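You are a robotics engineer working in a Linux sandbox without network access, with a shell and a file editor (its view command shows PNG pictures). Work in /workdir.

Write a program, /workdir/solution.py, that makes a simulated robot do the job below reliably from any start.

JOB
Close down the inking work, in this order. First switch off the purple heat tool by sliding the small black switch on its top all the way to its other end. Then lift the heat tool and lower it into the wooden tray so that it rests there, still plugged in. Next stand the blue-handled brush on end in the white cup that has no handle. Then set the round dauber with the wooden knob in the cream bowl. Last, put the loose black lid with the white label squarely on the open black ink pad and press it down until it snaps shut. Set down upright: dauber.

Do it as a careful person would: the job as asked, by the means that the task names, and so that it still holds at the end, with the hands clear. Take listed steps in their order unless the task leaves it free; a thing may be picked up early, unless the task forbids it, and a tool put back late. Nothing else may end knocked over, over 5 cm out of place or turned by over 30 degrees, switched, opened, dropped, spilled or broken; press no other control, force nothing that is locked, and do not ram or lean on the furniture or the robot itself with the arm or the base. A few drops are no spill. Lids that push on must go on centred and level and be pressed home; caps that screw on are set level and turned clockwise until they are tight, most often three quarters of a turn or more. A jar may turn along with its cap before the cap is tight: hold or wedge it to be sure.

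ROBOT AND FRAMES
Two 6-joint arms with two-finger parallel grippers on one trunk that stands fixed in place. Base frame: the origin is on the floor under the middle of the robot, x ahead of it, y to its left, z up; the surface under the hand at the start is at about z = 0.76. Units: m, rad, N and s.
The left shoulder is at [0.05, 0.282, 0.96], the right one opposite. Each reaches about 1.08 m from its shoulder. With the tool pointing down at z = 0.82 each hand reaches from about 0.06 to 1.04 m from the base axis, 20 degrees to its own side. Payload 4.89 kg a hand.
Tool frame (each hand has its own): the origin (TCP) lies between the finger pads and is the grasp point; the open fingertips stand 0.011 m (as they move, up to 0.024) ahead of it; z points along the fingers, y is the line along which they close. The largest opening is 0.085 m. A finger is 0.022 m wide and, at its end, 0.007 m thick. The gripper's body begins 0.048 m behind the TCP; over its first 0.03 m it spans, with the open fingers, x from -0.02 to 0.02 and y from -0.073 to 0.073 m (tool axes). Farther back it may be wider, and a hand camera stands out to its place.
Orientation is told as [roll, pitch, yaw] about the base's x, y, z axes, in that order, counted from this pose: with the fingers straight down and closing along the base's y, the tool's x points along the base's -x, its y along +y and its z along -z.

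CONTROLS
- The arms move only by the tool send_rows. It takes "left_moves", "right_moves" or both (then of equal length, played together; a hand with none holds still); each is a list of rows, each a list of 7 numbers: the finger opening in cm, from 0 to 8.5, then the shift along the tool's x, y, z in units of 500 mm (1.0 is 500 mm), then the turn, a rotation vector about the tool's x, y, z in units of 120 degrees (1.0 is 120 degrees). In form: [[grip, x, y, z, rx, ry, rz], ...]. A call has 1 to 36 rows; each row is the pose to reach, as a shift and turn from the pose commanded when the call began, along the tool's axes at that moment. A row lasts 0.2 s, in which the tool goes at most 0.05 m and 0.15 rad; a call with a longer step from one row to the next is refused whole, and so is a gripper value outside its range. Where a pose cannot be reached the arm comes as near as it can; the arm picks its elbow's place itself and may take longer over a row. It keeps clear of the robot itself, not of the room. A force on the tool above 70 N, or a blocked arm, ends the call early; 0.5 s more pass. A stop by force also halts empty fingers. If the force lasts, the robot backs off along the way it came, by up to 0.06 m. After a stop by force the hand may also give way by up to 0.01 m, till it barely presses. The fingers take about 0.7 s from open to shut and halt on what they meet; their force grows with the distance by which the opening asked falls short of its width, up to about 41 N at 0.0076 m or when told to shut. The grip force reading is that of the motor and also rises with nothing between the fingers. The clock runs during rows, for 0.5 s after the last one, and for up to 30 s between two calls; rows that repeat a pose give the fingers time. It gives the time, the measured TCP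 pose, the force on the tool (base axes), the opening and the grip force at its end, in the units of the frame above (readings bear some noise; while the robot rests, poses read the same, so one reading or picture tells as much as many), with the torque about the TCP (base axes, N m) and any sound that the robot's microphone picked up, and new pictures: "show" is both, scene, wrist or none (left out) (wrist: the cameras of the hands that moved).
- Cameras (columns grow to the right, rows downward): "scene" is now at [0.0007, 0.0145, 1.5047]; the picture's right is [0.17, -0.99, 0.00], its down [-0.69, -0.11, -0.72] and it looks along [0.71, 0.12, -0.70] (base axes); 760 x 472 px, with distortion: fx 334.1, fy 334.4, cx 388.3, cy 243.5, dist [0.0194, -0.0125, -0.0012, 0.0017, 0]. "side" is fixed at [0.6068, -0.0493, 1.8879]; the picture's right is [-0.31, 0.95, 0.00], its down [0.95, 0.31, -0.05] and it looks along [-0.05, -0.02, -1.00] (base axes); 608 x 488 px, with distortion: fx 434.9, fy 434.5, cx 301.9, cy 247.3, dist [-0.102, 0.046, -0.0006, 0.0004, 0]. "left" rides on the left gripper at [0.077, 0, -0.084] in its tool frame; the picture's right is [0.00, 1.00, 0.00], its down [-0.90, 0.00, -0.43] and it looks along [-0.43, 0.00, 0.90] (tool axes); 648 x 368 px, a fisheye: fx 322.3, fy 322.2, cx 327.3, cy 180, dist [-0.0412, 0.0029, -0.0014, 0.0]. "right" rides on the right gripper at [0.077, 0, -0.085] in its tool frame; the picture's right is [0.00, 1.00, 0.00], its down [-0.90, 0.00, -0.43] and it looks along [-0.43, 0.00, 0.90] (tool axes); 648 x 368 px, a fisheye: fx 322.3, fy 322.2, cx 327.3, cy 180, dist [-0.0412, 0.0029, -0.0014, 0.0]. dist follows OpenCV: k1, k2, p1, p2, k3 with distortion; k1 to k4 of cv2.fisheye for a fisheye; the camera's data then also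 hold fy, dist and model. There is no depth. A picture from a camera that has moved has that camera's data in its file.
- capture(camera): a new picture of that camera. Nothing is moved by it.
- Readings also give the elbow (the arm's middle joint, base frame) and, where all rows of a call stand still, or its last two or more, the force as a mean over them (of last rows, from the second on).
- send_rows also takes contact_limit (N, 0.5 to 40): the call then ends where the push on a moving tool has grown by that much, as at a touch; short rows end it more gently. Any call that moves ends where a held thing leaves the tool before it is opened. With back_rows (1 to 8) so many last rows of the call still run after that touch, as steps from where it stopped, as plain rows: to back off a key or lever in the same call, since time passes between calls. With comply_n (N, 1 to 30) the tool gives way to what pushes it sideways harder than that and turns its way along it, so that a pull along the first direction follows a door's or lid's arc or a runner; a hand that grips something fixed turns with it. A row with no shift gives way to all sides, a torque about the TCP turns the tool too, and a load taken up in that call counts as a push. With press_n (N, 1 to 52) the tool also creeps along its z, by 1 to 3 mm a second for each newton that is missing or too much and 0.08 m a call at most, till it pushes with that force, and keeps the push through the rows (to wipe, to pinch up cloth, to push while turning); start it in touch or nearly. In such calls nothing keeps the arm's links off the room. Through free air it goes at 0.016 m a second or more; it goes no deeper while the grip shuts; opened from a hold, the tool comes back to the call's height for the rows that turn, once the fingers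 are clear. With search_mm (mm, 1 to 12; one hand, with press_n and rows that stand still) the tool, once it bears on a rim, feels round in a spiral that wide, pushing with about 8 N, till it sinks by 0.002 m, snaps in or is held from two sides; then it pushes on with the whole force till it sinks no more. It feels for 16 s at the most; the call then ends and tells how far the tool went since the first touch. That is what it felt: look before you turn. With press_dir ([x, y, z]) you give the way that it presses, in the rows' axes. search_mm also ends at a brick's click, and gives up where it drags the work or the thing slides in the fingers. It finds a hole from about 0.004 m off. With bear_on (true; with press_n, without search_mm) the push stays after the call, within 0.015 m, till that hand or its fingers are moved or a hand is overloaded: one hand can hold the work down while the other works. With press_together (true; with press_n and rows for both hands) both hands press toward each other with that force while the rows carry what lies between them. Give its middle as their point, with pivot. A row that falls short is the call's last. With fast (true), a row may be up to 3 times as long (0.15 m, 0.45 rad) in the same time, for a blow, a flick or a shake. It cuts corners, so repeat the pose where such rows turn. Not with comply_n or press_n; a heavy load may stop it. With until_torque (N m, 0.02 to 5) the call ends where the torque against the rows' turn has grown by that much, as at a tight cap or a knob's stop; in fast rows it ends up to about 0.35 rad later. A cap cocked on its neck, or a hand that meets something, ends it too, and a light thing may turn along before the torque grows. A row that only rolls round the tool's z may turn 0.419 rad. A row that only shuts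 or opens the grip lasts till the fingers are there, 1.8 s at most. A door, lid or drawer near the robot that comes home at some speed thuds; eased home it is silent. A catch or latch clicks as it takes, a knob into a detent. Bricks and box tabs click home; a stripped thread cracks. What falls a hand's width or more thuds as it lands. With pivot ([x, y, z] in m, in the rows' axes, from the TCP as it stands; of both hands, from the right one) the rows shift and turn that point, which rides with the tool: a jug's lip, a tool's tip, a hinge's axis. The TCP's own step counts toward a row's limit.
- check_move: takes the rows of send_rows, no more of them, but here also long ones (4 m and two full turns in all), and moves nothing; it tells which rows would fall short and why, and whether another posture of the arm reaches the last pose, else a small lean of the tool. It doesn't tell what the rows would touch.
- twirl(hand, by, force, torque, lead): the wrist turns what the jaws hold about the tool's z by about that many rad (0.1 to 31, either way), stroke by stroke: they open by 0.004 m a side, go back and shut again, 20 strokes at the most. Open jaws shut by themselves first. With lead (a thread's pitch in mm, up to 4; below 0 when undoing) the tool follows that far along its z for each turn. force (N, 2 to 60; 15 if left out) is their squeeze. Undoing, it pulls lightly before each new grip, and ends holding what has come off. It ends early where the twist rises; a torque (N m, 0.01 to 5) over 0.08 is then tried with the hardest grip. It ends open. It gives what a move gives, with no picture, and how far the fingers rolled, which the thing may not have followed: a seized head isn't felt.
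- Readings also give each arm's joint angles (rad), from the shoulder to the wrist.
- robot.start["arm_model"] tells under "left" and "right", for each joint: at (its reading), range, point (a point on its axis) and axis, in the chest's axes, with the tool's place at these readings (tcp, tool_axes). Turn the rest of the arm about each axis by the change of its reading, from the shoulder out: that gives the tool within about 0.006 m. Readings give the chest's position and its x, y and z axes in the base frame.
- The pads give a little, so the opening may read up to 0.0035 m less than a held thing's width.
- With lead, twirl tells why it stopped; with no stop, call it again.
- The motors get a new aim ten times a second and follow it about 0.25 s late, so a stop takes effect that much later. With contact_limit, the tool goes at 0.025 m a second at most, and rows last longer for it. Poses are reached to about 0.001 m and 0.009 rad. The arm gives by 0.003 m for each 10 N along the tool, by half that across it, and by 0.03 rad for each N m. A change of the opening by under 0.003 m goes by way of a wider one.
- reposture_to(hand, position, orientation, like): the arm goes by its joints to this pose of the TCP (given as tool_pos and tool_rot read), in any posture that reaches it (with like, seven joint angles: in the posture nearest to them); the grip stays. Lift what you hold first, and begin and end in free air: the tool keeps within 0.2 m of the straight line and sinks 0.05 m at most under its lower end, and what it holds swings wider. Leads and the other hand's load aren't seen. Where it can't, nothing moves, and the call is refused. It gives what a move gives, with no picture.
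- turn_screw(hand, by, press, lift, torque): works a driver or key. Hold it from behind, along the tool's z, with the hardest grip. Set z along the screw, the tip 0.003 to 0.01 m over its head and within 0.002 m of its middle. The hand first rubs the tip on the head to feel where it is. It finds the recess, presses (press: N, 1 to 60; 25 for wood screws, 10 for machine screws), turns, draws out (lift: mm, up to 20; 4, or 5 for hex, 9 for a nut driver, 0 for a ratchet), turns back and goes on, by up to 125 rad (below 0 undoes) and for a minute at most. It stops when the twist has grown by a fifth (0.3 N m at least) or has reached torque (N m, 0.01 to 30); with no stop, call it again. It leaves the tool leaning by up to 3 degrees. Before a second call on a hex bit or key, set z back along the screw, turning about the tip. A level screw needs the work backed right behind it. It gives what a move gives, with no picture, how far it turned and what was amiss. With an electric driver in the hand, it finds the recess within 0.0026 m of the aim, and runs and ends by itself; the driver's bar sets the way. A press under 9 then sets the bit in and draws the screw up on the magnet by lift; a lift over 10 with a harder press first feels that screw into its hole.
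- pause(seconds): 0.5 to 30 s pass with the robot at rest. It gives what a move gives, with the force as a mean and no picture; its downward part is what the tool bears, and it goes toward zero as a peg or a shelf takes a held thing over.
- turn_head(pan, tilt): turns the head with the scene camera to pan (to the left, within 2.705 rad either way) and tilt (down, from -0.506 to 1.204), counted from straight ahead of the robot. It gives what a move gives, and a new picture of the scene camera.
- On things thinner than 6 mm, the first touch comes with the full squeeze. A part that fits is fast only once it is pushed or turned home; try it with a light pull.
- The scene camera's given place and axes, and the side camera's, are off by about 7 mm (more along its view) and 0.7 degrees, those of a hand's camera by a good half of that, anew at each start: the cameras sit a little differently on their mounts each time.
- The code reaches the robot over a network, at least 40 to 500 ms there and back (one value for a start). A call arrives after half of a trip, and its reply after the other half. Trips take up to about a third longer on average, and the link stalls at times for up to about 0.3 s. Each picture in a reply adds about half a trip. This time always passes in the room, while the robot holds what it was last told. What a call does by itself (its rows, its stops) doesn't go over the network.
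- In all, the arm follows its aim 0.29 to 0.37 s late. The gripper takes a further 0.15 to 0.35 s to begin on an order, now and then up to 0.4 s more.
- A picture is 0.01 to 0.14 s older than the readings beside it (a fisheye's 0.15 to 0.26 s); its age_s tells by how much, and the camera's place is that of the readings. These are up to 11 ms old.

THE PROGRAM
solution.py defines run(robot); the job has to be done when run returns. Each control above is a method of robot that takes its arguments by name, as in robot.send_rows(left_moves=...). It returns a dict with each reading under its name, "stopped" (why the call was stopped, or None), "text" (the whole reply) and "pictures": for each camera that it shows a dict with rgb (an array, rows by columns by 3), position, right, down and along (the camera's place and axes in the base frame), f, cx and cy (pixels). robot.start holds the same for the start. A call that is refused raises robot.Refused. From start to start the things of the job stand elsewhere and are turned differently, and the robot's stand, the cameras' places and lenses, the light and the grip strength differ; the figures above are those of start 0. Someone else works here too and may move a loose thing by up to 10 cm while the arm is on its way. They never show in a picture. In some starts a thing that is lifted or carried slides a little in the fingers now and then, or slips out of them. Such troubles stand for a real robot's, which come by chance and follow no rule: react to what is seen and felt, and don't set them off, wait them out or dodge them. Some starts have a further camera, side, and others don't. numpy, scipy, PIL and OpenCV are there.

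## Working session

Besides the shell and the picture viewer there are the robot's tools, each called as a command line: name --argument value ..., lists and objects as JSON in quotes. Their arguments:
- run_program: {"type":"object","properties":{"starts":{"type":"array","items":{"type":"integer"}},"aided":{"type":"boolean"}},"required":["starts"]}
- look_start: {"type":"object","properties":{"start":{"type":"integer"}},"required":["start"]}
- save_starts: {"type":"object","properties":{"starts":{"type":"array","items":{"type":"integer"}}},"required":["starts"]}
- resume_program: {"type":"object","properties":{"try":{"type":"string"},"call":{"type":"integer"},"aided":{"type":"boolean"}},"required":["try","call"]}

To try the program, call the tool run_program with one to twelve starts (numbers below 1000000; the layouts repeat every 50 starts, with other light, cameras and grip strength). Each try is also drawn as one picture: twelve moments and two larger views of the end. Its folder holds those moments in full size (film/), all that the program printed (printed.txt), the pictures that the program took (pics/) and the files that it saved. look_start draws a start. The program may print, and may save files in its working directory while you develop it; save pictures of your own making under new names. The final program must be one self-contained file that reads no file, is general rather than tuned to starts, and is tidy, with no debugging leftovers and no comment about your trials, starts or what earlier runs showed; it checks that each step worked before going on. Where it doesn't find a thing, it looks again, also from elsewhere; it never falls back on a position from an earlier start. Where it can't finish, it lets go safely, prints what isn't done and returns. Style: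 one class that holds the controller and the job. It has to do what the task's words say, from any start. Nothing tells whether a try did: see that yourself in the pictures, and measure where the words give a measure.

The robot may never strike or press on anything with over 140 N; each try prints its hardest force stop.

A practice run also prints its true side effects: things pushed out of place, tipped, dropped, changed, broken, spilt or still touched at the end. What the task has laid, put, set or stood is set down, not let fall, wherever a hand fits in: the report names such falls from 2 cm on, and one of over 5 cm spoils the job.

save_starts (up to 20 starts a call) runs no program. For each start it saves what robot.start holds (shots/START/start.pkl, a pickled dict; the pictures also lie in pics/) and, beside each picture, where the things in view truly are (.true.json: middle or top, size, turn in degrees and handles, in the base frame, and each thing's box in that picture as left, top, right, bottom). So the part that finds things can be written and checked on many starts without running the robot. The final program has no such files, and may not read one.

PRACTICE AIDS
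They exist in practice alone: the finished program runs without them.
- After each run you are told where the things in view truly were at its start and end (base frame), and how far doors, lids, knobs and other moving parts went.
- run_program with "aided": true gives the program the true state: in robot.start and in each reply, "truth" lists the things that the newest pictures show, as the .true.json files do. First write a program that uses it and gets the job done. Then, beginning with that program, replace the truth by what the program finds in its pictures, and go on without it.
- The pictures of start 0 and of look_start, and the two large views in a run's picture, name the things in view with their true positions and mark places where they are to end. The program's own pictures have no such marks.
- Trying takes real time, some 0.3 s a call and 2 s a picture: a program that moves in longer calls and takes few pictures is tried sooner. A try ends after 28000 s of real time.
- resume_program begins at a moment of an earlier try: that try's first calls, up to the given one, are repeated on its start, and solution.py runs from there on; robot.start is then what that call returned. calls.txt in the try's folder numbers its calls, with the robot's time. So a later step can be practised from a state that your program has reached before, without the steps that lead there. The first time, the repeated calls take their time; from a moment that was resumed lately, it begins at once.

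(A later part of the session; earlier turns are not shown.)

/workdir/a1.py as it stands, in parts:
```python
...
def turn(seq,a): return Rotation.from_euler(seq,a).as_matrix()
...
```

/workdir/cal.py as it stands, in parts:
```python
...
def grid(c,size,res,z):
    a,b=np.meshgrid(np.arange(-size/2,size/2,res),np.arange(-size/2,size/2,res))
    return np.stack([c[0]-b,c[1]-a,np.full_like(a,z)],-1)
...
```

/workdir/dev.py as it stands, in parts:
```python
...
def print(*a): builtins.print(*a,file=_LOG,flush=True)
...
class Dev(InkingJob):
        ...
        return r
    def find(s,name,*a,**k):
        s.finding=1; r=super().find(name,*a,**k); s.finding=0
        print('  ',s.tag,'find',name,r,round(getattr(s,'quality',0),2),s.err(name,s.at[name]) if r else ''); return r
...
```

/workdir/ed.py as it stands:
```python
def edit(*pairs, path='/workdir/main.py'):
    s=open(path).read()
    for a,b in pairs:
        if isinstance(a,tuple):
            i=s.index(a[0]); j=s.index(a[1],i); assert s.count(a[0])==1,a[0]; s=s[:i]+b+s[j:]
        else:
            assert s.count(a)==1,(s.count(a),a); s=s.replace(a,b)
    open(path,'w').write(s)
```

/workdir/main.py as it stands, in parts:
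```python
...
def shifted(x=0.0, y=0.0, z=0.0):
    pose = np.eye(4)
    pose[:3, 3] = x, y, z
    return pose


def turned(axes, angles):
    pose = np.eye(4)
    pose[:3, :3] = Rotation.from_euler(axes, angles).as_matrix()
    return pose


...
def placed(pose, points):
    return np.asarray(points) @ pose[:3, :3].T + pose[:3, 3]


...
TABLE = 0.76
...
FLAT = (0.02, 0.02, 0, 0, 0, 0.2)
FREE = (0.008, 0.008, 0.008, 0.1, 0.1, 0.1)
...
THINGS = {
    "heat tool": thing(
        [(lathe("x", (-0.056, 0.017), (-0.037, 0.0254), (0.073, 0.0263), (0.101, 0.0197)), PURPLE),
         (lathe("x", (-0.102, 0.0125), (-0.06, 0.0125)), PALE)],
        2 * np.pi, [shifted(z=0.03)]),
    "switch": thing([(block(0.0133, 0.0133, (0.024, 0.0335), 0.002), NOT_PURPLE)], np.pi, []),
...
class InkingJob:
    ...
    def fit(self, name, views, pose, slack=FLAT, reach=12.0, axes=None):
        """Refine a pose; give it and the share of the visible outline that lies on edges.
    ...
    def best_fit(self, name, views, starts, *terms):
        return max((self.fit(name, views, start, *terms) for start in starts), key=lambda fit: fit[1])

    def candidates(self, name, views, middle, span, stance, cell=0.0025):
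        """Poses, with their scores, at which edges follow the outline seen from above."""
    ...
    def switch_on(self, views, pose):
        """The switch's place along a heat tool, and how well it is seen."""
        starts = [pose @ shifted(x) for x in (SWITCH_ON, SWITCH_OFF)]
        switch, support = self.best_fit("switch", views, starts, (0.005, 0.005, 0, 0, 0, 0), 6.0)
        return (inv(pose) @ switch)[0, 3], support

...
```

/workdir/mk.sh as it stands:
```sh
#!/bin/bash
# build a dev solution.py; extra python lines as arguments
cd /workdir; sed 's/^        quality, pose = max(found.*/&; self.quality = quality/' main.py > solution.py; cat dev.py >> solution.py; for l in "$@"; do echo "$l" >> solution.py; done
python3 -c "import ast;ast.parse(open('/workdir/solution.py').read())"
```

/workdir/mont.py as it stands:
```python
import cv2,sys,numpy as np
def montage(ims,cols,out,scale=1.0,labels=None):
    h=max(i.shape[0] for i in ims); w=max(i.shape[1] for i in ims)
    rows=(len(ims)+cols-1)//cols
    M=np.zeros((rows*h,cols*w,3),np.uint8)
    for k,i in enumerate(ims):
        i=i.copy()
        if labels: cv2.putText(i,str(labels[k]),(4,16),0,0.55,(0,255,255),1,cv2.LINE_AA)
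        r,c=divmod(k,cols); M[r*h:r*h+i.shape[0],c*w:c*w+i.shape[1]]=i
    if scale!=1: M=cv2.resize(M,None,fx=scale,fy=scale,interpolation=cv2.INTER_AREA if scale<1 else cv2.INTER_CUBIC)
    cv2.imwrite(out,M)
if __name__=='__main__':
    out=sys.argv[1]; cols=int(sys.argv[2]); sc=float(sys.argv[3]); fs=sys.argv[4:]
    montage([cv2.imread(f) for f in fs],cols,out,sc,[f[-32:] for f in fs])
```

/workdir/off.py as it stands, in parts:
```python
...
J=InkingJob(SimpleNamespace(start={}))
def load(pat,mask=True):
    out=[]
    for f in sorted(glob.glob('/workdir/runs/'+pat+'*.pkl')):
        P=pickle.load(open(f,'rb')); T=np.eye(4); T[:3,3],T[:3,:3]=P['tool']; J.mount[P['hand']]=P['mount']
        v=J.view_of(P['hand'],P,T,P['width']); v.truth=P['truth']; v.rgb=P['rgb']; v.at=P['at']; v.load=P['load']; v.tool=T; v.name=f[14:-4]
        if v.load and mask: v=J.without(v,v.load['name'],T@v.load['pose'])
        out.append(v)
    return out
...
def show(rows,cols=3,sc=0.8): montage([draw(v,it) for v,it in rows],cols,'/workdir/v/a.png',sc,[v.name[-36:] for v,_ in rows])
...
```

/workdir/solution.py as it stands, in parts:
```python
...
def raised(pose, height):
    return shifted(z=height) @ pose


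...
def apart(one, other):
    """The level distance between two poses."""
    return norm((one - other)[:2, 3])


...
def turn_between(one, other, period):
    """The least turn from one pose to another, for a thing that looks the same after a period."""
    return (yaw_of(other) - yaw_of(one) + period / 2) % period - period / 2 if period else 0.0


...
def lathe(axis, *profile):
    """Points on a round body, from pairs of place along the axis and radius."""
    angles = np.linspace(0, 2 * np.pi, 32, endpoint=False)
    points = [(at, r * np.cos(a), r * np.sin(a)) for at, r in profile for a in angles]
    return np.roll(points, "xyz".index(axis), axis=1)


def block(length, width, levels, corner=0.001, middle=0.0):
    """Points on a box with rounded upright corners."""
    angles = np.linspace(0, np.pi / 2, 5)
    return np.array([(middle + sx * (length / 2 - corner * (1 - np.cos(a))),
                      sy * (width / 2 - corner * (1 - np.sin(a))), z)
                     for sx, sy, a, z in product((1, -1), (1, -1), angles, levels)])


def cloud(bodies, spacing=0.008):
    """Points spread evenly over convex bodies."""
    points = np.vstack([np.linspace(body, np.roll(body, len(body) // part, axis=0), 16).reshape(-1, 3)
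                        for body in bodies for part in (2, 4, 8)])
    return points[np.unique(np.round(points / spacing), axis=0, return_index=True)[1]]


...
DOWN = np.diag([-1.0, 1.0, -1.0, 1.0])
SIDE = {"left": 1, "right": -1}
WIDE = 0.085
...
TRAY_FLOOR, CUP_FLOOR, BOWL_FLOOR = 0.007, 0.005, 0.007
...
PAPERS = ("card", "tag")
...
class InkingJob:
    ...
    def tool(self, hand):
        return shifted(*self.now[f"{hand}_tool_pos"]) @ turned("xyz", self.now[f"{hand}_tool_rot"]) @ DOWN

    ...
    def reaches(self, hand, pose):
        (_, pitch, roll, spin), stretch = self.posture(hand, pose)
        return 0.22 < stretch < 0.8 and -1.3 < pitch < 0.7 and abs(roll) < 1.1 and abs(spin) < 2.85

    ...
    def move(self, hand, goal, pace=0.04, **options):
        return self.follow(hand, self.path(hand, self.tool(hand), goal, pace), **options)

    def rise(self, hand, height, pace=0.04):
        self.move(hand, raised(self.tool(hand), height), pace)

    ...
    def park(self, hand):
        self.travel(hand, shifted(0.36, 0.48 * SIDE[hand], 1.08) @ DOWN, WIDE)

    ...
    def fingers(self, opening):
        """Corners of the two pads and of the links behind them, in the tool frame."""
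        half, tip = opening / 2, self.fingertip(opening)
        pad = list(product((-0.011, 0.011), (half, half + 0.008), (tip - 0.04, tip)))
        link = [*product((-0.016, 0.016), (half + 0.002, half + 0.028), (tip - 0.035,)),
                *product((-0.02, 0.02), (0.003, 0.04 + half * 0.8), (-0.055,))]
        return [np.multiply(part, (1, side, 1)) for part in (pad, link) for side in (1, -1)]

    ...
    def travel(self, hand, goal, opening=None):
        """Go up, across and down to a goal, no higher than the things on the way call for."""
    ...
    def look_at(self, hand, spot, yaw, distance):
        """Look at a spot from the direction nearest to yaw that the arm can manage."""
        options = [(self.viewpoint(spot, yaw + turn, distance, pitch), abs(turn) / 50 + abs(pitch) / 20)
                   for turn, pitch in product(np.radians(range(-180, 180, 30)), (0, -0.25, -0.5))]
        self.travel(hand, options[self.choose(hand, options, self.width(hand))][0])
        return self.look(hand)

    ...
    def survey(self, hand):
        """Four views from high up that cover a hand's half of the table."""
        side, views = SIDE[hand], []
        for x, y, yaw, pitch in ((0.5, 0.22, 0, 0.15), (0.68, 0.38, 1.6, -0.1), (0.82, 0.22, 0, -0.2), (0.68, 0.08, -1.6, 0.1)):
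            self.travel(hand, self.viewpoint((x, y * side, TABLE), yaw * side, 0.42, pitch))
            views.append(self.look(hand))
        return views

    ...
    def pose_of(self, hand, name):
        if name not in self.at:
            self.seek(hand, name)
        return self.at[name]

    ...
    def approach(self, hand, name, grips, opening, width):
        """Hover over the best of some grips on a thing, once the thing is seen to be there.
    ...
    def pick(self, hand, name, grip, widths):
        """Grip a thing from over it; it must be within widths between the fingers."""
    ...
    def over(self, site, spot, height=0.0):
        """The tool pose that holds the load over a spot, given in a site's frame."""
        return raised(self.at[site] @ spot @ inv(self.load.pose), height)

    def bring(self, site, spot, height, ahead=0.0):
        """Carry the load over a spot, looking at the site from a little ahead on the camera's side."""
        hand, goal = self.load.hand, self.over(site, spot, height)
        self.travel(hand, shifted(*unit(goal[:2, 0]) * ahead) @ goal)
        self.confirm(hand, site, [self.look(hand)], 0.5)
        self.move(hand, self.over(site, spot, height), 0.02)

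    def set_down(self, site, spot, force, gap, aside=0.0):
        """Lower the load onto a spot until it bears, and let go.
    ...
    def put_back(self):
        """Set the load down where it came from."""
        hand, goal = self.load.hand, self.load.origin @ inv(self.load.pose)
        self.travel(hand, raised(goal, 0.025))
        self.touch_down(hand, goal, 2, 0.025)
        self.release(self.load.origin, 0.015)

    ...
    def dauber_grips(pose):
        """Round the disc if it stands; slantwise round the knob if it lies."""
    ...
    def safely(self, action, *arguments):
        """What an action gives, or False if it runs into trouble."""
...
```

run_program --starts '[50,53,54,59,62,63]' --aided true

```text
start 50: the program ran to its end; ended at 282 s after 153 calls; force stops 0; side effects: dauber tipped; dauber was dropped, not set down; ink dauber was let fall 7 cm into its place; picture: runs/019_start50/film.png
truly, at the start (base frame, m): heat tool switch middle [0.791, -0.259, 0.82], slid to 0.012 (shut 0.0, open 0.012); heat tool middle [0.79, -0.258, 0.788], turned -27.0 degrees; tray for finished cards middle [0.563, -0.105, 0.772], turned -90.0 degrees; wash brush middle [0.419, 0.015, 0.765], turned 71.0 degrees; rinsing cup middle [0.606, 0.071, 0.8], turned -78.0 degrees; ink dauber middle [0.81, 0.241, 0.814], turned -90.0 degrees; dye bowl middle [0.48, 0.185, 0.782], turned -96.0 degrees; black ink pad middle [0.81, 0.241, 0.771], turned -74.0 degrees; white tag middle [0.69, -0.21, 0.76], turned -96.0 degrees; square acrylic block middle [0.702, 0.228, 0.77], turned -77.0 degrees; long lettering stamp middle [0.702, 0.228, 0.764], turned 103.0 degrees; kraft backing card middle [0.685, -0.35, 0.76], turned -86.0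 degrees; heat tool cord middle [0.665, -0.392, 0.766]; ink pad lid middle [0.72, 0.01, 0.766], turned -90.0 degrees
truly, at the end (base frame, m): heat tool switch middle [0.791, -0.259, 0.82], slid to 0.012 (shut 0.0, open 0.012); heat tool middle [0.79, -0.258, 0.788], turned -27.0 degrees; tray for finished cards middle [0.563, -0.105, 0.772], turned -90.0 degrees; wash brush middle [0.419, 0.015, 0.765], turned 71.0 degrees; rinsing cup middle [0.606, 0.071, 0.8], turned -78.0 degrees; ink dauber middle [0.666, 0.193, 0.784], turned -91.0 degrees; dye bowl middle [0.48, 0.185, 0.782], turned -96.0 degrees; black ink pad middle [0.81, 0.24, 0.771], turned -73.0 degrees; heat tool cord middle [0.665, -0.392, 0.766]
truly, parts that move: heat tool switch slides from 0 (shut) to 12 (open) mm: 12 at the start, 12 to 12 on the way, 12 at the end

start 53: the program ran to its end; ended at 390 s after 197 calls; force stops 0; side effects: dauber tipped; dauber was dropped, not set down; ink dauber was let fall 6 cm into its place; picture: runs/019_start53/film.png
truly, at the start (base frame, m): heat tool switch middle [0.89, -0.286, 0.82], slid to 0.012 (shut 0.0, open 0.012); heat tool middle [0.89, -0.285, 0.788], turned -64.0 degrees; tray for finished cards middle [0.621, -0.082, 0.772], turned -112.0 degrees; wash brush middle [0.489, 0.015, 0.765], turned 94.0 degrees; rinsing cup middle [0.797, 0.063, 0.8], turned -97.0 degrees; ink dauber middle [0.86, 0.191, 0.814], turned -90.0 degrees; dye bowl middle [0.63, 0.465, 0.782], turned -172.0 degrees; black ink pad middle [0.86, 0.191, 0.771], turned -74.0 degrees; heat tool cord middle [0.692, -0.44, 0.765]
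truly, at the end (base frame, m): heat tool switch middle [0.89, -0.286, 0.82], slid to 0.012 (shut 0.0, open 0.012); heat tool middle [0.89, -0.285, 0.788], turned -64.0 degrees; tray for finished cards middle [0.621, -0.082, 0.772], turned -112.0 degrees; wash brush middle [0.489, 0.015, 0.765], turned 94.0 degrees; rinsing cup middle [0.797, 0.063, 0.8], turned -97.0 degrees; ink dauber middle [0.609, 0.473, 0.788], turned 104.0 degrees; dye bowl middle [0.616, 0.472, 0.782], turned -171.0 degrees; black ink pad middle [0.86, 0.191, 0.771], turned -73.0 degrees
truly, parts that move: heat tool switch slides from 0 (shut) to 12 (open) mm: 12 at the start, 12 to 12 on the way, 12 at the end

start 54: the program ran to its end; ended at 313 s after 114 calls; force stops 0; side effects: dauber tipped; dauber was dropped, not set down; ink dauber was let fall 5 cm into its place; picture: runs/019_start54/film.png
truly, at the start (base frame, m): heat tool switch middle [0.844, -0.248, 0.82], slid to 0.012 (shut 0.0, open 0.012); heat tool middle [0.844, -0.248, 0.788], turned -53.0 degrees; tray for finished cards middle [0.641, -0.104, 0.772], turned 83.0 degrees; wash brush middle [0.504, 0.117, 0.765], turned -25.0 degrees; rinsing cup middle [0.488, -0.02, 0.8], turned 157.0 degrees; ink dauber middle [0.86, 0.241, 0.814], turned -90.0 degrees; dye bowl middle [0.561, 0.453, 0.782], turned -161.0 degrees; black ink pad middle [0.86, 0.241, 0.771], turned -74.0 degrees; white tag middle [0.74, -0.21, 0.76], turned -96.0 degrees; square acrylic block middle [0.752, 0.228, 0.77], turned -77.0 degrees; heat tool cord middle [0.684, -0.395, 0.765]; long lettering stamp middle [0.752, 0.228, 0.764], turned 103.0 degrees; kraft backing card middle [0.735, -0.35, 0.76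], turned -86.0 degrees
truly, at the end (base frame, m): heat tool switch middle [0.844, -0.248, 0.82], slid to 0.012 (shut 0.0, open 0.012); heat tool middle [0.844, -0.248, 0.788], turned -53.0 degrees; tray for finished cards middle [0.641, -0.104, 0.772], turned 83.0 degrees; wash brush middle [0.504, 0.117, 0.765], turned -25.0 degrees; rinsing cup middle [0.488, -0.02, 0.8], turned 157.0 degrees; ink dauber middle [0.571, 0.44, 0.796], turned -155.0 degrees; dye bowl middle [0.561, 0.453, 0.782], turned -161.0 degrees; black ink pad middle [0.86, 0.241, 0.771], turned -73.0 degrees
truly, parts that move: heat tool switch slides from 0 (shut) to 12 (open) mm: 12 at the start, 12 to 12 on the way, 12 at the end

start 59: the program ran to its end; ended at 188 s after 86 calls; force stops 0; side effects: dauber tipped; dauber was dropped, not set down; picture: runs/019_start59/film.png
truly, at the start (base frame, m): heat tool switch middle [0.815, -0.288, 0.82], slid to 0.012 (shut 0.0, open 0.012); heat tool middle [0.815, -0.287, 0.788], turned -104.0 degrees; tray for finished cards middle [0.568, -0.228, 0.772], turned 128.0 degrees; wash brush middle [0.556, 0.129, 0.765], turned 172.0 degrees; rinsing cup middle [0.481, 0.03, 0.8], turned 109.0 degrees; ink dauber middle [0.86, 0.141, 0.814], turned -90.0 degrees; dye bowl middle [0.504, 0.335, 0.782], turned 123.0 degrees; black ink pad middle [0.86, 0.141, 0.771], turned -74.0 degrees; kraft backing card middle [0.735, -0.45, 0.76], turned -86.0 degrees; heat tool cord middle [0.642, -0.498, 0.765]; white tag middle [0.74, -0.31, 0.76], turned -96.0 degrees; square acrylic block middle [0.752, 0.128, 0.77], turned -77.0 degrees; heat tool plug middle [0.895, -0.523, 0.835], turned 180.0 degrees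; long lettering stamp middle [0.752, 0.128, 0.764], turned 103.0 degrees; pink ledger card middle [0.816, 0.333, 0.763], turned -82.0 degrees; scrap paper sheet middle [0.856, 0.372, 0.763]
truly, at the end (base frame, m): heat tool switch middle [0.815, -0.288, 0.82], slid to 0.012 (shut 0.0, open 0.012); heat tool middle [0.815, -0.287, 0.788], turned -104.0 degrees; tray for finished cards middle [0.568, -0.228, 0.772], turned 128.0 degrees; wash brush middle [0.556, 0.129, 0.765], turned 172.0 degrees; rinsing cup middle [0.481, 0.03, 0.8], turned 109.0 degrees; ink dauber middle [0.721, 0.432, 0.776], turned -98.0 degrees; dye bowl middle [0.504, 0.335, 0.782], turned 123.0 degrees; black ink pad middle [0.86, 0.14, 0.771], turned -74.0 degrees; heat tool cord middle [0.642, -0.498, 0.765]
truly, parts that move: heat tool switch slides from 0 (shut) to 12 (open) mm: 12 at the start, 12 to 12 on the way, 12 at the end

start 62: the program ran to its end; ended at 240 s after 102 calls; force stops 0; side effects: dauber tipped; dauber was dropped, not set down; ink dauber was let fall 6 cm into its place; picture: runs/019_start62/film.png
truly, at the start (base frame, m): heat tool switch middle [0.76, -0.326, 0.82], slid to 0.012 (shut 0.0, open 0.012); heat tool middle [0.76, -0.325, 0.788], turned -102.0 degrees; tray for finished cards middle [0.486, -0.184, 0.772], turned -14.0 degrees; wash brush middle [0.45, 0.189, 0.765], turned 10.0 degrees; rinsing cup middle [0.583, 0.032, 0.8], turned -96.0 degrees; ink dauber middle [0.81, 0.191, 0.814], turned -90.0 degrees; dye bowl middle [0.586, 0.38, 0.782], turned -22.0 degrees; black ink pad middle [0.81, 0.191, 0.771], turned -74.0 degrees; white tag middle [0.69, -0.26, 0.76], turned -96.0 degrees; square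 acrylic block middle [0.702, 0.178, 0.77], turned -77.0 degrees; heat tool cord middle [0.59, -0.466, 0.765]; kraft backing card middle [0.685, -0.4, 0.76], turned -86.0 degrees; long lettering stamp middle [0.702, 0.178, 0.764], turned 103.0 degrees
truly, at the end (base frame, m): heat tool switch middle [0.76, -0.326, 0.82], slid to 0.012 (shut 0.0, open 0.012); heat tool middle [0.76, -0.325, 0.788], turned -102.0 degrees; tray for finished cards middle [0.486, -0.184, 0.772], turned -14.0 degrees; wash brush middle [0.45, 0.189, 0.765], turned 10.0 degrees; rinsing cup middle [0.583, 0.032, 0.8], turned -96.0 degrees; ink dauber middle [0.682, 0.285, 0.776], turned 75.0 degrees; dye bowl middle [0.586, 0.38, 0.782], turned -22.0 degrees; black ink pad middle [0.81, 0.19, 0.771], turned -74.0 degrees; heat tool cord middle [0.59, -0.466, 0.765]
truly, parts that move: heat tool switch slides from 0 (shut) to 12 (open) mm: 12 at the start, 12 to 12 on the way, 12 at the end

start 63: the program ran to its end; ended at 308 s after 132 calls; force stops 0; side effects: dauber tipped; dauber was dropped, not set down; ink dauber was let fall 8 cm into its place; picture: runs/019_start63/film.png
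truly, at the start (base frame, m): heat tool switch middle [0.84, -0.31, 0.82], slid to 0.012 (shut 0.0, open 0.012); heat tool middle [0.839, -0.309, 0.788], turned -77.0 degrees; tray for finished cards middle [0.556, -0.145, 0.772], turned -27.0 degrees; wash brush middle [0.474, 0.143, 0.765], turned 125.0 degrees; rinsing cup middle [0.626, 0.184, 0.8], turned 76.0 degrees; ink dauber middle [0.86, 0.191, 0.814], turned -90.0 degrees; dye bowl middle [0.518, 0.435, 0.782], turned 171.0 degrees; black ink pad middle [0.86, 0.191, 0.771], turned -74.0 degrees; white tag middle [0.74, -0.26, 0.76], turned -96.0 degrees; kraft backing card middle [0.735, -0.4, 0.76], turned -86.0 degrees; heat tool cord middle [0.662, -0.454, 0.765]; ink pad lid middle [0.77, -0.04, 0.766], turned -90.0 degrees; square acrylic block middle [0.752, 0.178, 0.77], turned -77.0 degrees; long lettering stamp middle [0.752, 0.178, 0.764], turned 103.0 degrees; heat tool plug middle [0.895, -0.473, 0.835], turned 180.0 degrees
truly, at the end (base frame, m): heat tool switch middle [0.84, -0.31, 0.82], slid to 0.012 (shut 0.0, open 0.012); heat tool middle [0.839, -0.309, 0.788], turned -77.0 degrees; tray for finished cards middle [0.556, -0.145, 0.772], turned -27.0 degrees; wash brush middle [0.474, 0.143, 0.765], turned 125.0 degrees; rinsing cup middle [0.626, 0.184, 0.8], turned 76.0 degrees; ink dauber middle [0.526, 0.361, 0.775], turned -67.0 degrees; dye bowl middle [0.518, 0.435, 0.782], turned 171.0 degrees; black ink pad middle [0.86, 0.191, 0.771], turned -74.0 degrees; heat tool cord middle [0.662, -0.454, 0.765]
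truly, parts that move: heat tool switch slides from 0 (shut) to 12 (open) mm: 12 at the start, 12 to 12 on the way, 12 at the end
```

```bash
cd /workdir && for s in 50 53 54 59 62 63; do echo "== $s"; awk '/DROP/,/RESULT set_dauber/' runs/019_start$s/log.txt | cut -c1-120 | head -12; done; python3 - <<'E'
from off import *
rows=[]
for s in (50,53,54,59,62,63):
    vs=load(f'019_start{s}/*seek-look_at')[:3]
    rows+=[(vs[1],[])]
show(rows,3,0.7)
E
```

```text
== 50
   DROP dauber 0.64 [611.2 205.  853.4]
Trouble: injected drop.
   15 c63 set_dauber-approach track dauber False 0.24 err [-55.5   5.1  31. ] 0.0 tilt 76
   18 c72 seek-look_at find dauber True 0.89 err [ 0.8 -0.5  0.3] 0.0 tilt 76
Trouble: the dauber was not seen at its place.
   19 c75 set_dauber-approach track dauber True 0.77 err [ 0.3 -0.5  0.3] 0.0 tilt 76
   20 c78 pick-descend track dauber True 0.92 err [ 0.3 -0.1  0.3] 0.0 tilt 76
Trouble: something is in the way.
   21 c83 set_dauber-approach track dauber True 0.91 err [ 0.1 -0.5 -0.7] 0.0 tilt 76
   22 c86 pick-descend track dauber True 0.9 err [ 0.4  0.  -0.7] 0.0 tilt 76
Trouble: something is in the way.
   23 c91 set_dauber-approach track dauber True 0.91 err [ 0.6 -0.1 -0.7] 0.0 tilt 76
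== 53
   DROP dauber 0.89 [632.  445.6 860. ]
Trouble: injected drop.
   15 c63 is_in_bowl-look_at track bowl True 0.9 err [-0.1  0.1 -0.5] 0.0 tilt 0
   15 c63 is_in_bowl-look_at best dauber 0.33 err [ 9.   3.9 13. ] 0.0 tilt 84
   16 c66 set_dauber-approach track dauber False 0.19 err [ 13.6 -25.9  25. ] 0.0 tilt 84
   19 c75 seek-look_at find dauber True 0.89 err [-0.3 -0.7 -1.5] 0.0 tilt 84
Trouble: the dauber was not seen at its place.
   20 c78 is_in_bowl-look_at track bowl True 1.0 err [-0.1  0.1 -0.5] 0.0 tilt 0
   20 c78 is_in_bowl-look_at best dauber 0.32 err [ 3.3  2.4 13. ] 0.0 tilt 84
   21 c81 set_dauber-approach track dauber True 0.58 err [ 2.2  0.2 -1.5] 0.0 tilt 84
   22 c84 pick-descend track dauber False 0.33 err [-4.3 -3.1 -1.5] 0.0 tilt 84
   25 c94 seek-look_at find dauber True 0.9 err [-0.2 -0.7 -1.9] 0.0 tilt 84
== 54
   DROP dauber 0.82 [587.8 423.  857.4]
Trouble: injected drop.
   15 c63 is_in_bowl-look_at track bowl True 0.93 err [-0.  -0.5 -0.5] 0.0 tilt 0
   15 c63 is_in_bowl-look_at best dauber 0.31 err [-19.   10.8   6. ] 0.0 tilt 132
   16 c66 set_dauber-approach track dauber False 0.34 err [ 10.1 -17.5  18. ] 0.0 tilt 132
   19 c75 seek-look_at find dauber False 0.4 
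   23 c87 seek-survey find dauber False 0.46 
   27 c100 seek-survey find dauber False 0.46 
Trouble: the dauber is not to be seen.
   31 c113 seek-survey find dauber True 0.52 err [ 370.9 -514.8  -19.8] 0.0 tilt 132
Trouble: it is out of the left hand's reach.
Trouble: it is out of the left hand's reach.
== 59
   DROP dauber 0.27 [785.8 186.7 842.4]
   MOVED ink dauber [0.744, 0.316, 0.778] 118.0 -> [0.721, 0.432, 0.776] -98.0 92
Trouble: injected drop.
Trouble: the left arm fell short.
   15 c64 set_dauber-approach track dauber False 0.21 err [  66.2 -247.    38. ] 0.0 tilt 92
   18 c73 seek-look_at find dauber False 0.43 
   22 c85 seek-survey find dauber True 0.52 err [281.2 177.6   0.2] 0.0 tilt 92
Trouble: the dauber was not seen at its place.
Trouble: it is out of the left hand's reach.
Trouble: it is out of the left hand's reach.
Trouble: it is out of the left hand's reach.
Trouble: it is out of the left hand's reach.
== 62
   DROP dauber 0.8 [636.3 346.8 856.4]
   MOVED ink dauber [0.683, 0.29, 0.776] 78.0 -> [0.682, 0.285, 0.776] 75.0 92
Trouble: injected drop.
   15 c63 is_in_bowl-look_at track bowl True 1.0 err [-0.3 -0.4 -0.5] 0.0 tilt 0
   15 c63 is_in_bowl-look_at best dauber 0.16 err [-76.  109.1  26. ] 0.0 tilt 92
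   16 c66 set_dauber-approach track dauber False 0.08 err [-42.6  57.   38. ] 0.0 tilt 92
   19 c75 seek-look_at find dauber False 0.32 
   23 c87 seek-survey find dauber False 0.41 
   27 c100 seek-survey find dauber True 0.75 err [-0.1 -2.1  0.2] 0.0 tilt 92
Trouble: the dauber was not seen at its place.
Trouble: it is out of the left hand's reach.
Trouble: it is out of the left hand's reach.
== 63
   DROP dauber 0.77 [585.4 376.9 855.5]
Trouble: injected drop.
   15 c63 set_dauber-approach track dauber False 0.04 err [60.5 16.3 39. ] 0.0 tilt 95
   18 c72 seek-look_at find dauber False 0.31 
   22 c84 seek-survey find dauber False 0.44 
   26 c97 seek-survey find dauber True 0.73 err [-3.9 -1.9  1.2] 0.0 tilt 95
Trouble: the dauber was not seen at its place.
   27 c101 is_in_bowl-look_at track bowl True 1.0 err [-0.5 -0.5 -0.5] 0.0 tilt 0
   27 c101 is_in_bowl-look_at best dauber 0.1 err [-12.7  74.5  27. ] 0.0 tilt 95
Trouble: it is out of the left hand's reach.
   28 c104 is_in_bowl-look_at track bowl True 1.0 err [-0.8 -0.3 -0.5] 0.0 tilt 0
   28 c104 is_in_bowl-look_at best dauber 0.13 err [-11.8  75.7  27. ] 0.0 tilt 95
```

View /workdir/v/a.png

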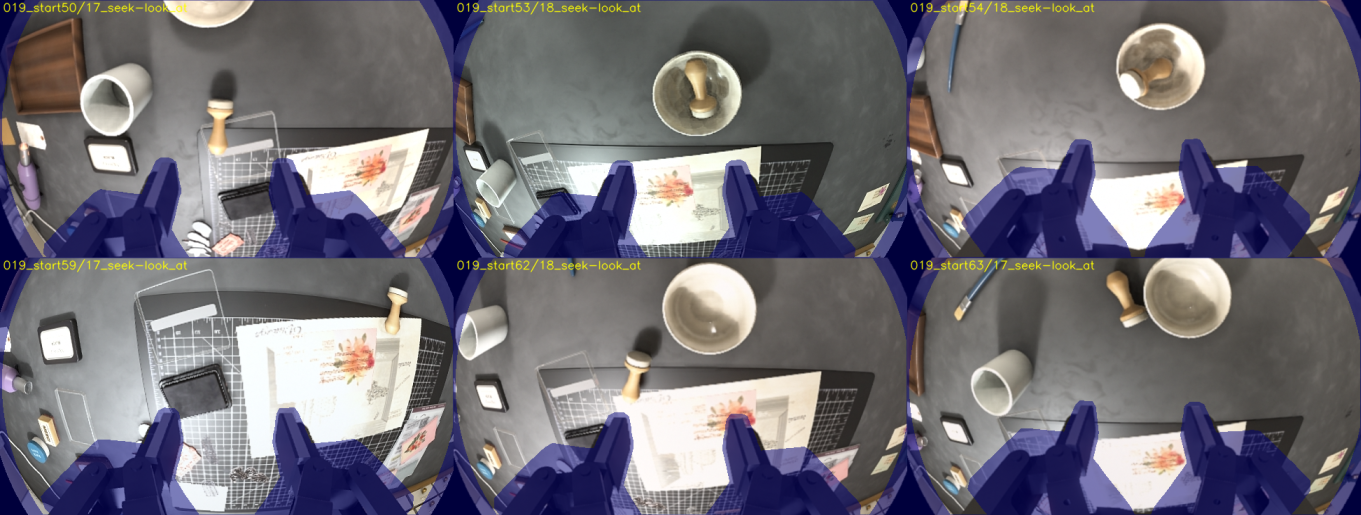

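```bash
cd /workdir && python3 - <<'E'
import glob,re,collections
q=collections.defaultdict(list)
for f in glob.glob('runs/01[2-9]_*/log.txt'):
    for l in open(f):
        m=re.search(r'prepare-look_at find (.*) (True|False) ([\d.]+)',l)
        if m: q[m[1]].append(float(m[3]))
for k,v in q.items(): print(k,len(v),sorted(v)[:6])
E
grep -h -B1 -A3 "left the tool" runs/01[0-8]_*/log.txt | grep -E "left the tool|False" | cut -c1-100 | sed 's/: the held thing.*//' | head -30
python3 - <<'E'
from ed import edit
edit(
(("        found = []\n        for stance in THINGS[name].stances:", "        quality, pose = max(found"), '''        found = []
        for stance in THINGS[name].stances:
            for starts, score in self.candidates(name, views, middle, span, stance):
                pose, support = self.best_fit(name, views, starts, FLAT, 8.0)
                # It may lie on or lean against something else.
                propped, better = self.fit(name, views, pose, FREE)
                if better > max(support + 0.15, 0.6) and propped[2, 3] > TABLE - 0.002:
                    pose, support = propped, better
                if name == "heat tool":
                    support *= 0.8 + 0.2 * self.switch_on(views, pose)[1]
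                found.append((support * min(score / 0.22, 1), pose))
'''),
('"""Poses, with their scores, at which edges follow the outline seen from above."""', '"""Places at which edges follow the outline seen from above: poses to start a fit from, and a score."""'),
(("        period = model.period if stance", "        yaws, scores ="), '''        period = model.period if stance[2, 2] > 0.9 else 2 * np.pi
        flips = np.linspace(0, 2 * np.pi, 12 if period > model.period else 2 if period > np.pi else 1, endpoint=False)
'''),
(("            for flip in (0, np.pi) if period > np.pi else (0,):", "            cv2.circle(best"), '''            place = shifted(*grid[row + size, column + size, :2], TABLE) @ turned("z", yaws[turn[row, column]])
            yield [place @ turned("z", flip) @ shifted(*-centre) @ stance for flip in flips], score
'''),
)
E
cat > tly.py <<'E'
from off import *
for s in (50,53,54,59,62,63):
  for pat,n in (('seek-look_at',3),('seek-survey',4)):
    vs=load(f'019_start{s}/*{pat}')[:n]
    if not vs: continue
    t=time.time(); out=[]; tr=vs[-1].truth['ink dauber']; mid,span=((tr['centre'][0]+0.04,tr['centre'][1]-0.05),(0.15,0.15)) if n==3 else ((0.66, 0.08),(0.36, 0.56))
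    for k,stance in enumerate(THINGS['dauber'].stances):
        for starts,sc in J.candidates('dauber',vs,mid,span,stance):
            p,su=J.best_fit('dauber',vs,starts,FLAT,8.0); p2,s2=J.fit('dauber',vs,p,FREE)
            out.append((max(su,s2)*min(sc/.22,1),k,su,s2,sc,norm(placed(p2,(0,0,0.035))-tr['centre'])*1000,np.degrees(np.arccos(p2[2,2]))))
    out.sort(reverse=True); print(s,pat,tr['tilt'],round(time.time()-t),' | '.join(f"{o[0]:.2f} k{o[1]} {o[2]:.2f}/{o[3]:.2f} sc{o[4]:.2f} e{o[5]:.0f} t{o[6]:.0f}" for o in out[:3]))
E
timeout 500 python3 tly.py
```

```text
heat tool 46 [0.7, 0.75, 0.76, 0.76, 0.76, 0.77]
tray 46 [0.79, 0.8, 0.8, 0.81, 0.82, 0.83]
brush 46 [0.77, 0.8, 0.8, 0.82, 0.82, 0.83]
cup 46 [0.83, 0.83, 0.84, 0.86, 0.87, 0.89]
bowl 46 [0.9, 0.9, 0.9, 0.9, 0.91, 0.92]
dauber 46 [0.76, 0.78, 0.81, 0.81, 0.82, 0.82]
lid 46 [0.71, 0.74, 0.82, 0.82, 0.82, 0.84]
pad 46 [0.66, 0.68, 0.68, 0.69, 0.69, 0.71]
   STOP stopped in row 10 (right hand)
   25 c93 is_in_tray-look_at track heat tool False 0.0 err [ 14.7 -61.8   0. ] -10.0 tilt 0
   STOP stopped in row 12 (left hand)
   STOP stopped in row 1 (left hand)
Trouble: stopped in row 1 (left hand)
   55 c212 stand_brush-approach track brush False 0.03 err [10.1 30.9  0. ] -73.4 tilt 9
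   STOP stopped in row 5 (left hand)
   50 c203 close_pad-approach track lid False 0.29 err [ 68.8 -43.2 -17.5] 79.6 tilt 3
   STOP stopped in row 20 (left hand)
Trouble: stopped in row 20 (left hand)
   63 c248 close_pad-approach track lid False 0.35 err [-16.9 -25.1 -15.5] 57.3 tilt 11
   65 c254 seek-look_at find lid False 0.49 
   STOP stopped in row 3 (left hand)
   STOP stopped in row 15 (left hand)
   62 c240 close_pad-approach track lid False 0.29 err [  2.7 -36.6 -18.5] -21.4 tilt 3
   64 c246 seek-look_at find lid False 0.33 
   STOP stopped in row 4 (left hand)
   82 c305 close_pad-approach track lid False 0.28 err [ -9.3 -25.9 -19.5] -13.2 tilt 0
   84 c311 seek-look_at find lid False 0.45 
   STOP stopped in row 14 (left hand)
   46 c186 close_pad-approach track lid False 0.28 err [-94.1 -15.4  -9.5] 43.1 tilt 4
   STOP stopped in row 10 (right hand)
   24 c90 is_in_tray-look_at track heat tool False 0.48 err [ 25.6 -34.6   0. ] -25.1 tilt 0
   STOP stopped in row 11 (right hand)
   27 c100 lift_tool-survey track heat tool False 0.25 err [-12.2 -29.8   0. ] 6.3 tilt 0
   STOP stopped in row 8 (right hand)
   27 c99 lift_tool-survey track heat tool False 0.12 err [ -0.1 -25.5   0. ] 67.3 tilt 0
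   STOP stopped in row 5 (left hand)
   STOP stopped in row 8 (left hand)
   37 c148 set_dauber-approach track dauber False 0.15 err [-83.7  60.1   0. ] 0.0 tilt 0
50 seek-look_at 76 7 0.78 k2 0.58/0.78 sc0.40 e1 t83 | 0.59 k2 0.52/0.59 sc0.51 e6 t92 | 0.58 k2 0.38/0.58 sc0.25 e7 t101
53 seek-look_at 84 6 0.89 k2 0.41/0.89 sc0.33 e2 t84 | 0.42 k2 0.31/0.42 sc0.41 e3 t93 | 0.33 k2 0.31/0.33 sc0.33 e197 t97
54 seek-look_at 132 6 0.47 k2 0.44/0.47 sc0.43 e21 t78 | 0.35 k1 0.22/0.35 sc0.24 e6 t12 | 0.27 k0 0.24/0.28 sc0.21 e26 t10
54 seek-survey 132 9 0.54 k2 0.53/0.54 sc0.39 e637 t96 | 0.49 k2 0.49/0.43 sc0.40 e226 t90 | 0.41 k1 0.21/0.41 sc0.28 e649 t4
59 seek-look_at 92 6 0.60 k2 0.55/0.60 sc0.37 e9 t91 | 0.56 k2 0.56/0.53 sc0.35 e6 t94 | 0.49 k2 0.46/0.49 sc0.38 e99 t95
59 seek-survey 92 9 0.64 k2 0.64/0.64 sc0.41 e368 t94 | 0.49 k2 0.49/0.49 sc0.40 e103 t102 | 0.49 k1 0.24/0.49 sc0.40 e29 t22
62 seek-look_at 92 7 0.73 k2 0.72/0.73 sc0.49 e2 t92 | 0.58 k2 0.58/0.58 sc0.44 e7 t91 | 0.58 k2 0.49/0.58 sc0.24 e9 t101
62 seek-survey 92 8 0.73 k2 0.73/0.68 sc0.46 e3 t91 | 0.50 k2 0.50/0.50 sc0.41 e154 t97 | 0.49 k2 0.49/0.47 sc0.42 e9 t94
63 seek-look_at 95 5 0.78 k2 0.78/0.70 sc0.59 e3 t94 | 0.48 k2 0.48/0.43 sc0.48 e4 t87 | 0.36 k2 0.34/0.36 sc0.29 e123 t94
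63 seek-survey 95 11 0.75 k2 0.74/0.75 sc0.56 e5 t91 | 0.58 k2 0.56/0.58 sc0.51 e8 t93 | 0.48 k2 0.29/0.48 sc0.46 e266 t100
```

```bash
cd /workdir && python3 - <<'E'
from ed import edit
edit(
(("    def find(self, name, views, middle", "        found = []\n        for stance"), '''    def sightings(self, name, views, middle=(0.66, 0.08), span=(0.36, 0.56)):
        """Search views for a thing; give pairs of a quality and a pose, the best first."""
'''),
(("        quality, pose = max(found", "    def pose_of("), '''        return sorted(found, key=lambda entry: -entry[0])

    def find(self, name, views, *area):
        """Note where views show a thing; tell whether they do."""
        quality, pose = self.sightings(name, views, *area)[0]
        there = quality > (0.72 if name in PAPERS else 0.55)
        if there:
            self.at[name] = pose
        return there

    def find_near(self, hand, name, pose):
        views = [self.look_at(hand, (*pose[:2, 3], TABLE), yaw, 0.3) for yaw in (-1.3, 0, 1.3)]
        return self.find(name, views, pose[:2, 3], (0.16, 0.16))

    def seek(self, hand, name):
        """Look for a thing round its last place, then wherever views from high up hint at it."""
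        if self.load and self.load.name == "heat tool":
            # Carried about, it would sweep the table with its cord.
            self.put_back()
        last = self.at.get(name)
        if last is not None and self.safely(self.find_near, hand, name, last):
            # If it has not moved, the view that missed it was a poor one.
            if apart(last, self.at[name]) < 0.008 and abs(turn_between(last, self.at[name], THINGS[name].period)) < 0.1:
                self.strictness[name] *= 0.6
            return
        views = []
        for surveyor in sorted(SIDE, key=lambda side: side != hand):
            views += self.survey(surveyor)
            self.park(surveyor)
            for quality, pose in self.sightings(name, views)[:3]:
                if quality > 0.4 and self.safely(self.find_near, hand, name, pose):
                    return
            self.park(hand)
        self.at.pop(name, None)
        raise RuntimeError(f"the {name} is not to be seen")

'''),
('''        self.travel(hand, shifted(0.36, 0.48 * SIDE[hand], 1.08) @ DOWN, WIDE)''', '''        holding = self.load and self.load.hand == hand
        self.travel(hand, shifted(0.36, 0.48 * SIDE[hand], 1.08) @ DOWN, None if holding else WIDE)'''),
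('''    def choose(self, hand, options''', '''    def allows(self, hand, pose):
        """Whether the arm can come down to a pose, with its wrist and camera off the table."""
        lowest = placed(pose, self.wrist)[:, 2].min()
        return lowest > TABLE + 0.02 and self.reaches(hand, pose) and self.reaches(hand, raised(pose, 0.1))

    def choose(self, hand, options'''),
('''            usable = self.reaches(hand, pose) and self.reaches(hand, raised(pose, 0.1))
            room = self.room(placed(pose, body), without, enough) if usable else -np.inf''', '''            room = self.room(placed(pose, body), without, enough) if self.allows(hand, pose) else -np.inf'''),
('''        return cloud([*self.fingers(opening), block(0.04, 0.11, (-0.08, -0.05)),
                      lathe("z", (-0.2, 0.045), (-0.08, 0.04)), block(0.06, 0.045, (-0.11, -0.07), middle=0.07)])''', '''        return np.vstack([cloud(self.fingers(opening)), WRIST])'''),
("placed(pose, self.wrist)", "placed(pose, WRIST)"),
("LENS = np.array([0.077, 0.0, -0.084])\n", '''LENS = np.array([0.077, 0.0, -0.084])
WRIST = cloud([block(0.04, 0.11, (-0.08, -0.05)), lathe("z", (-0.2, 0.045), (-0.08, 0.04)),
               block(0.06, 0.045, (-0.11, -0.07), middle=0.07)])
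'''),
(("        level = np.arctan2(-pose[2, 1]", "    def is_in_bowl"), '''        below = np.arctan2(-pose[2, 1], -pose[2, 0])
        return [(shifted(z=0.053) @ turned("ZYZ", (below, -slant, flip)) @ DOWN @ shifted(z=-0.012), abs(slant - 1.1) / 50)
                for slant, flip in product((0.8, 0.95, 1.1, 1.25), (0, np.pi))]

    def set_dauber(self):
        hand, name = "left", "dauber"
        bowl = self.pose_of(hand, "bowl")
        spots = [shifted(z=BOWL_FLOOR) @ turned("z", yaw) for yaw in np.radians(range(-180, 180, 15))]
        if not self.load:
            pose = self.pose_of(hand, name)
            grips = [(grip, cost) for grip, cost in self.dauber_grips(pose)
                     if any(self.allows(hand, bowl @ spot @ grip) for spot in spots)]
            grip = self.approach(hand, name, grips, 0.055 if pose[2, 2] > 0.8 else 0.042, 0.025)
            self.pick(hand, name, grip, (0.018, 0.038))
            self.rise(hand, 0.03, 0.015)
        spot = spots[self.choose(hand, [(self.over("bowl", spot), 0) for spot in spots], 0.043)]
        self.bring("bowl", spot, 0.065)
        self.set_down("bowl", spot, 2, 0.01)
        self.move(hand, self.tool(hand) @ shifted(z=-0.07), 0.015)

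'''),
)
E
sed -i 's|sed .s/^        quality, pose = max(found.\*/&; self.quality = quality/.|sed '"'"'s/^        quality, pose = self.sightings(name, views, \\*area).*/\&; self.quality = quality/'"'"'|' mk.sh; cat mk.sh | tail -2
python3 - <<'E'
from ed import edit
edit(("    def find(s,name","    def sightings(s,*a,**k):\n        s.finding=1; r=super().sightings(*a,**k); s.finding=0; return r\n    def find(s,name"),path='/workdir/dev.py')
E
./mk.sh "SKIP=('switch_off','stow_tool','stand_brush','slide_papers_back')" "DROP={'dauber':(0.2,1.05,0.7),'lid':(0.3,1.1,0)}"; grep -n "self.quality" solution.py
```

```text
cd /workdir; sed 's/^        quality, pose = self.sightings(name, views, \*area).*/&; self.quality = quality/' main.py > solution.py; cat dev.py >> solution.py; for l in "$@"; do echo "$l" >> solution.py; done
python3 -c "import ast;ast.parse(open('/workdir/solution.py').read())"
611:        quality, pose = self.sightings(name, views, *area)[0]; self.quality = quality
```

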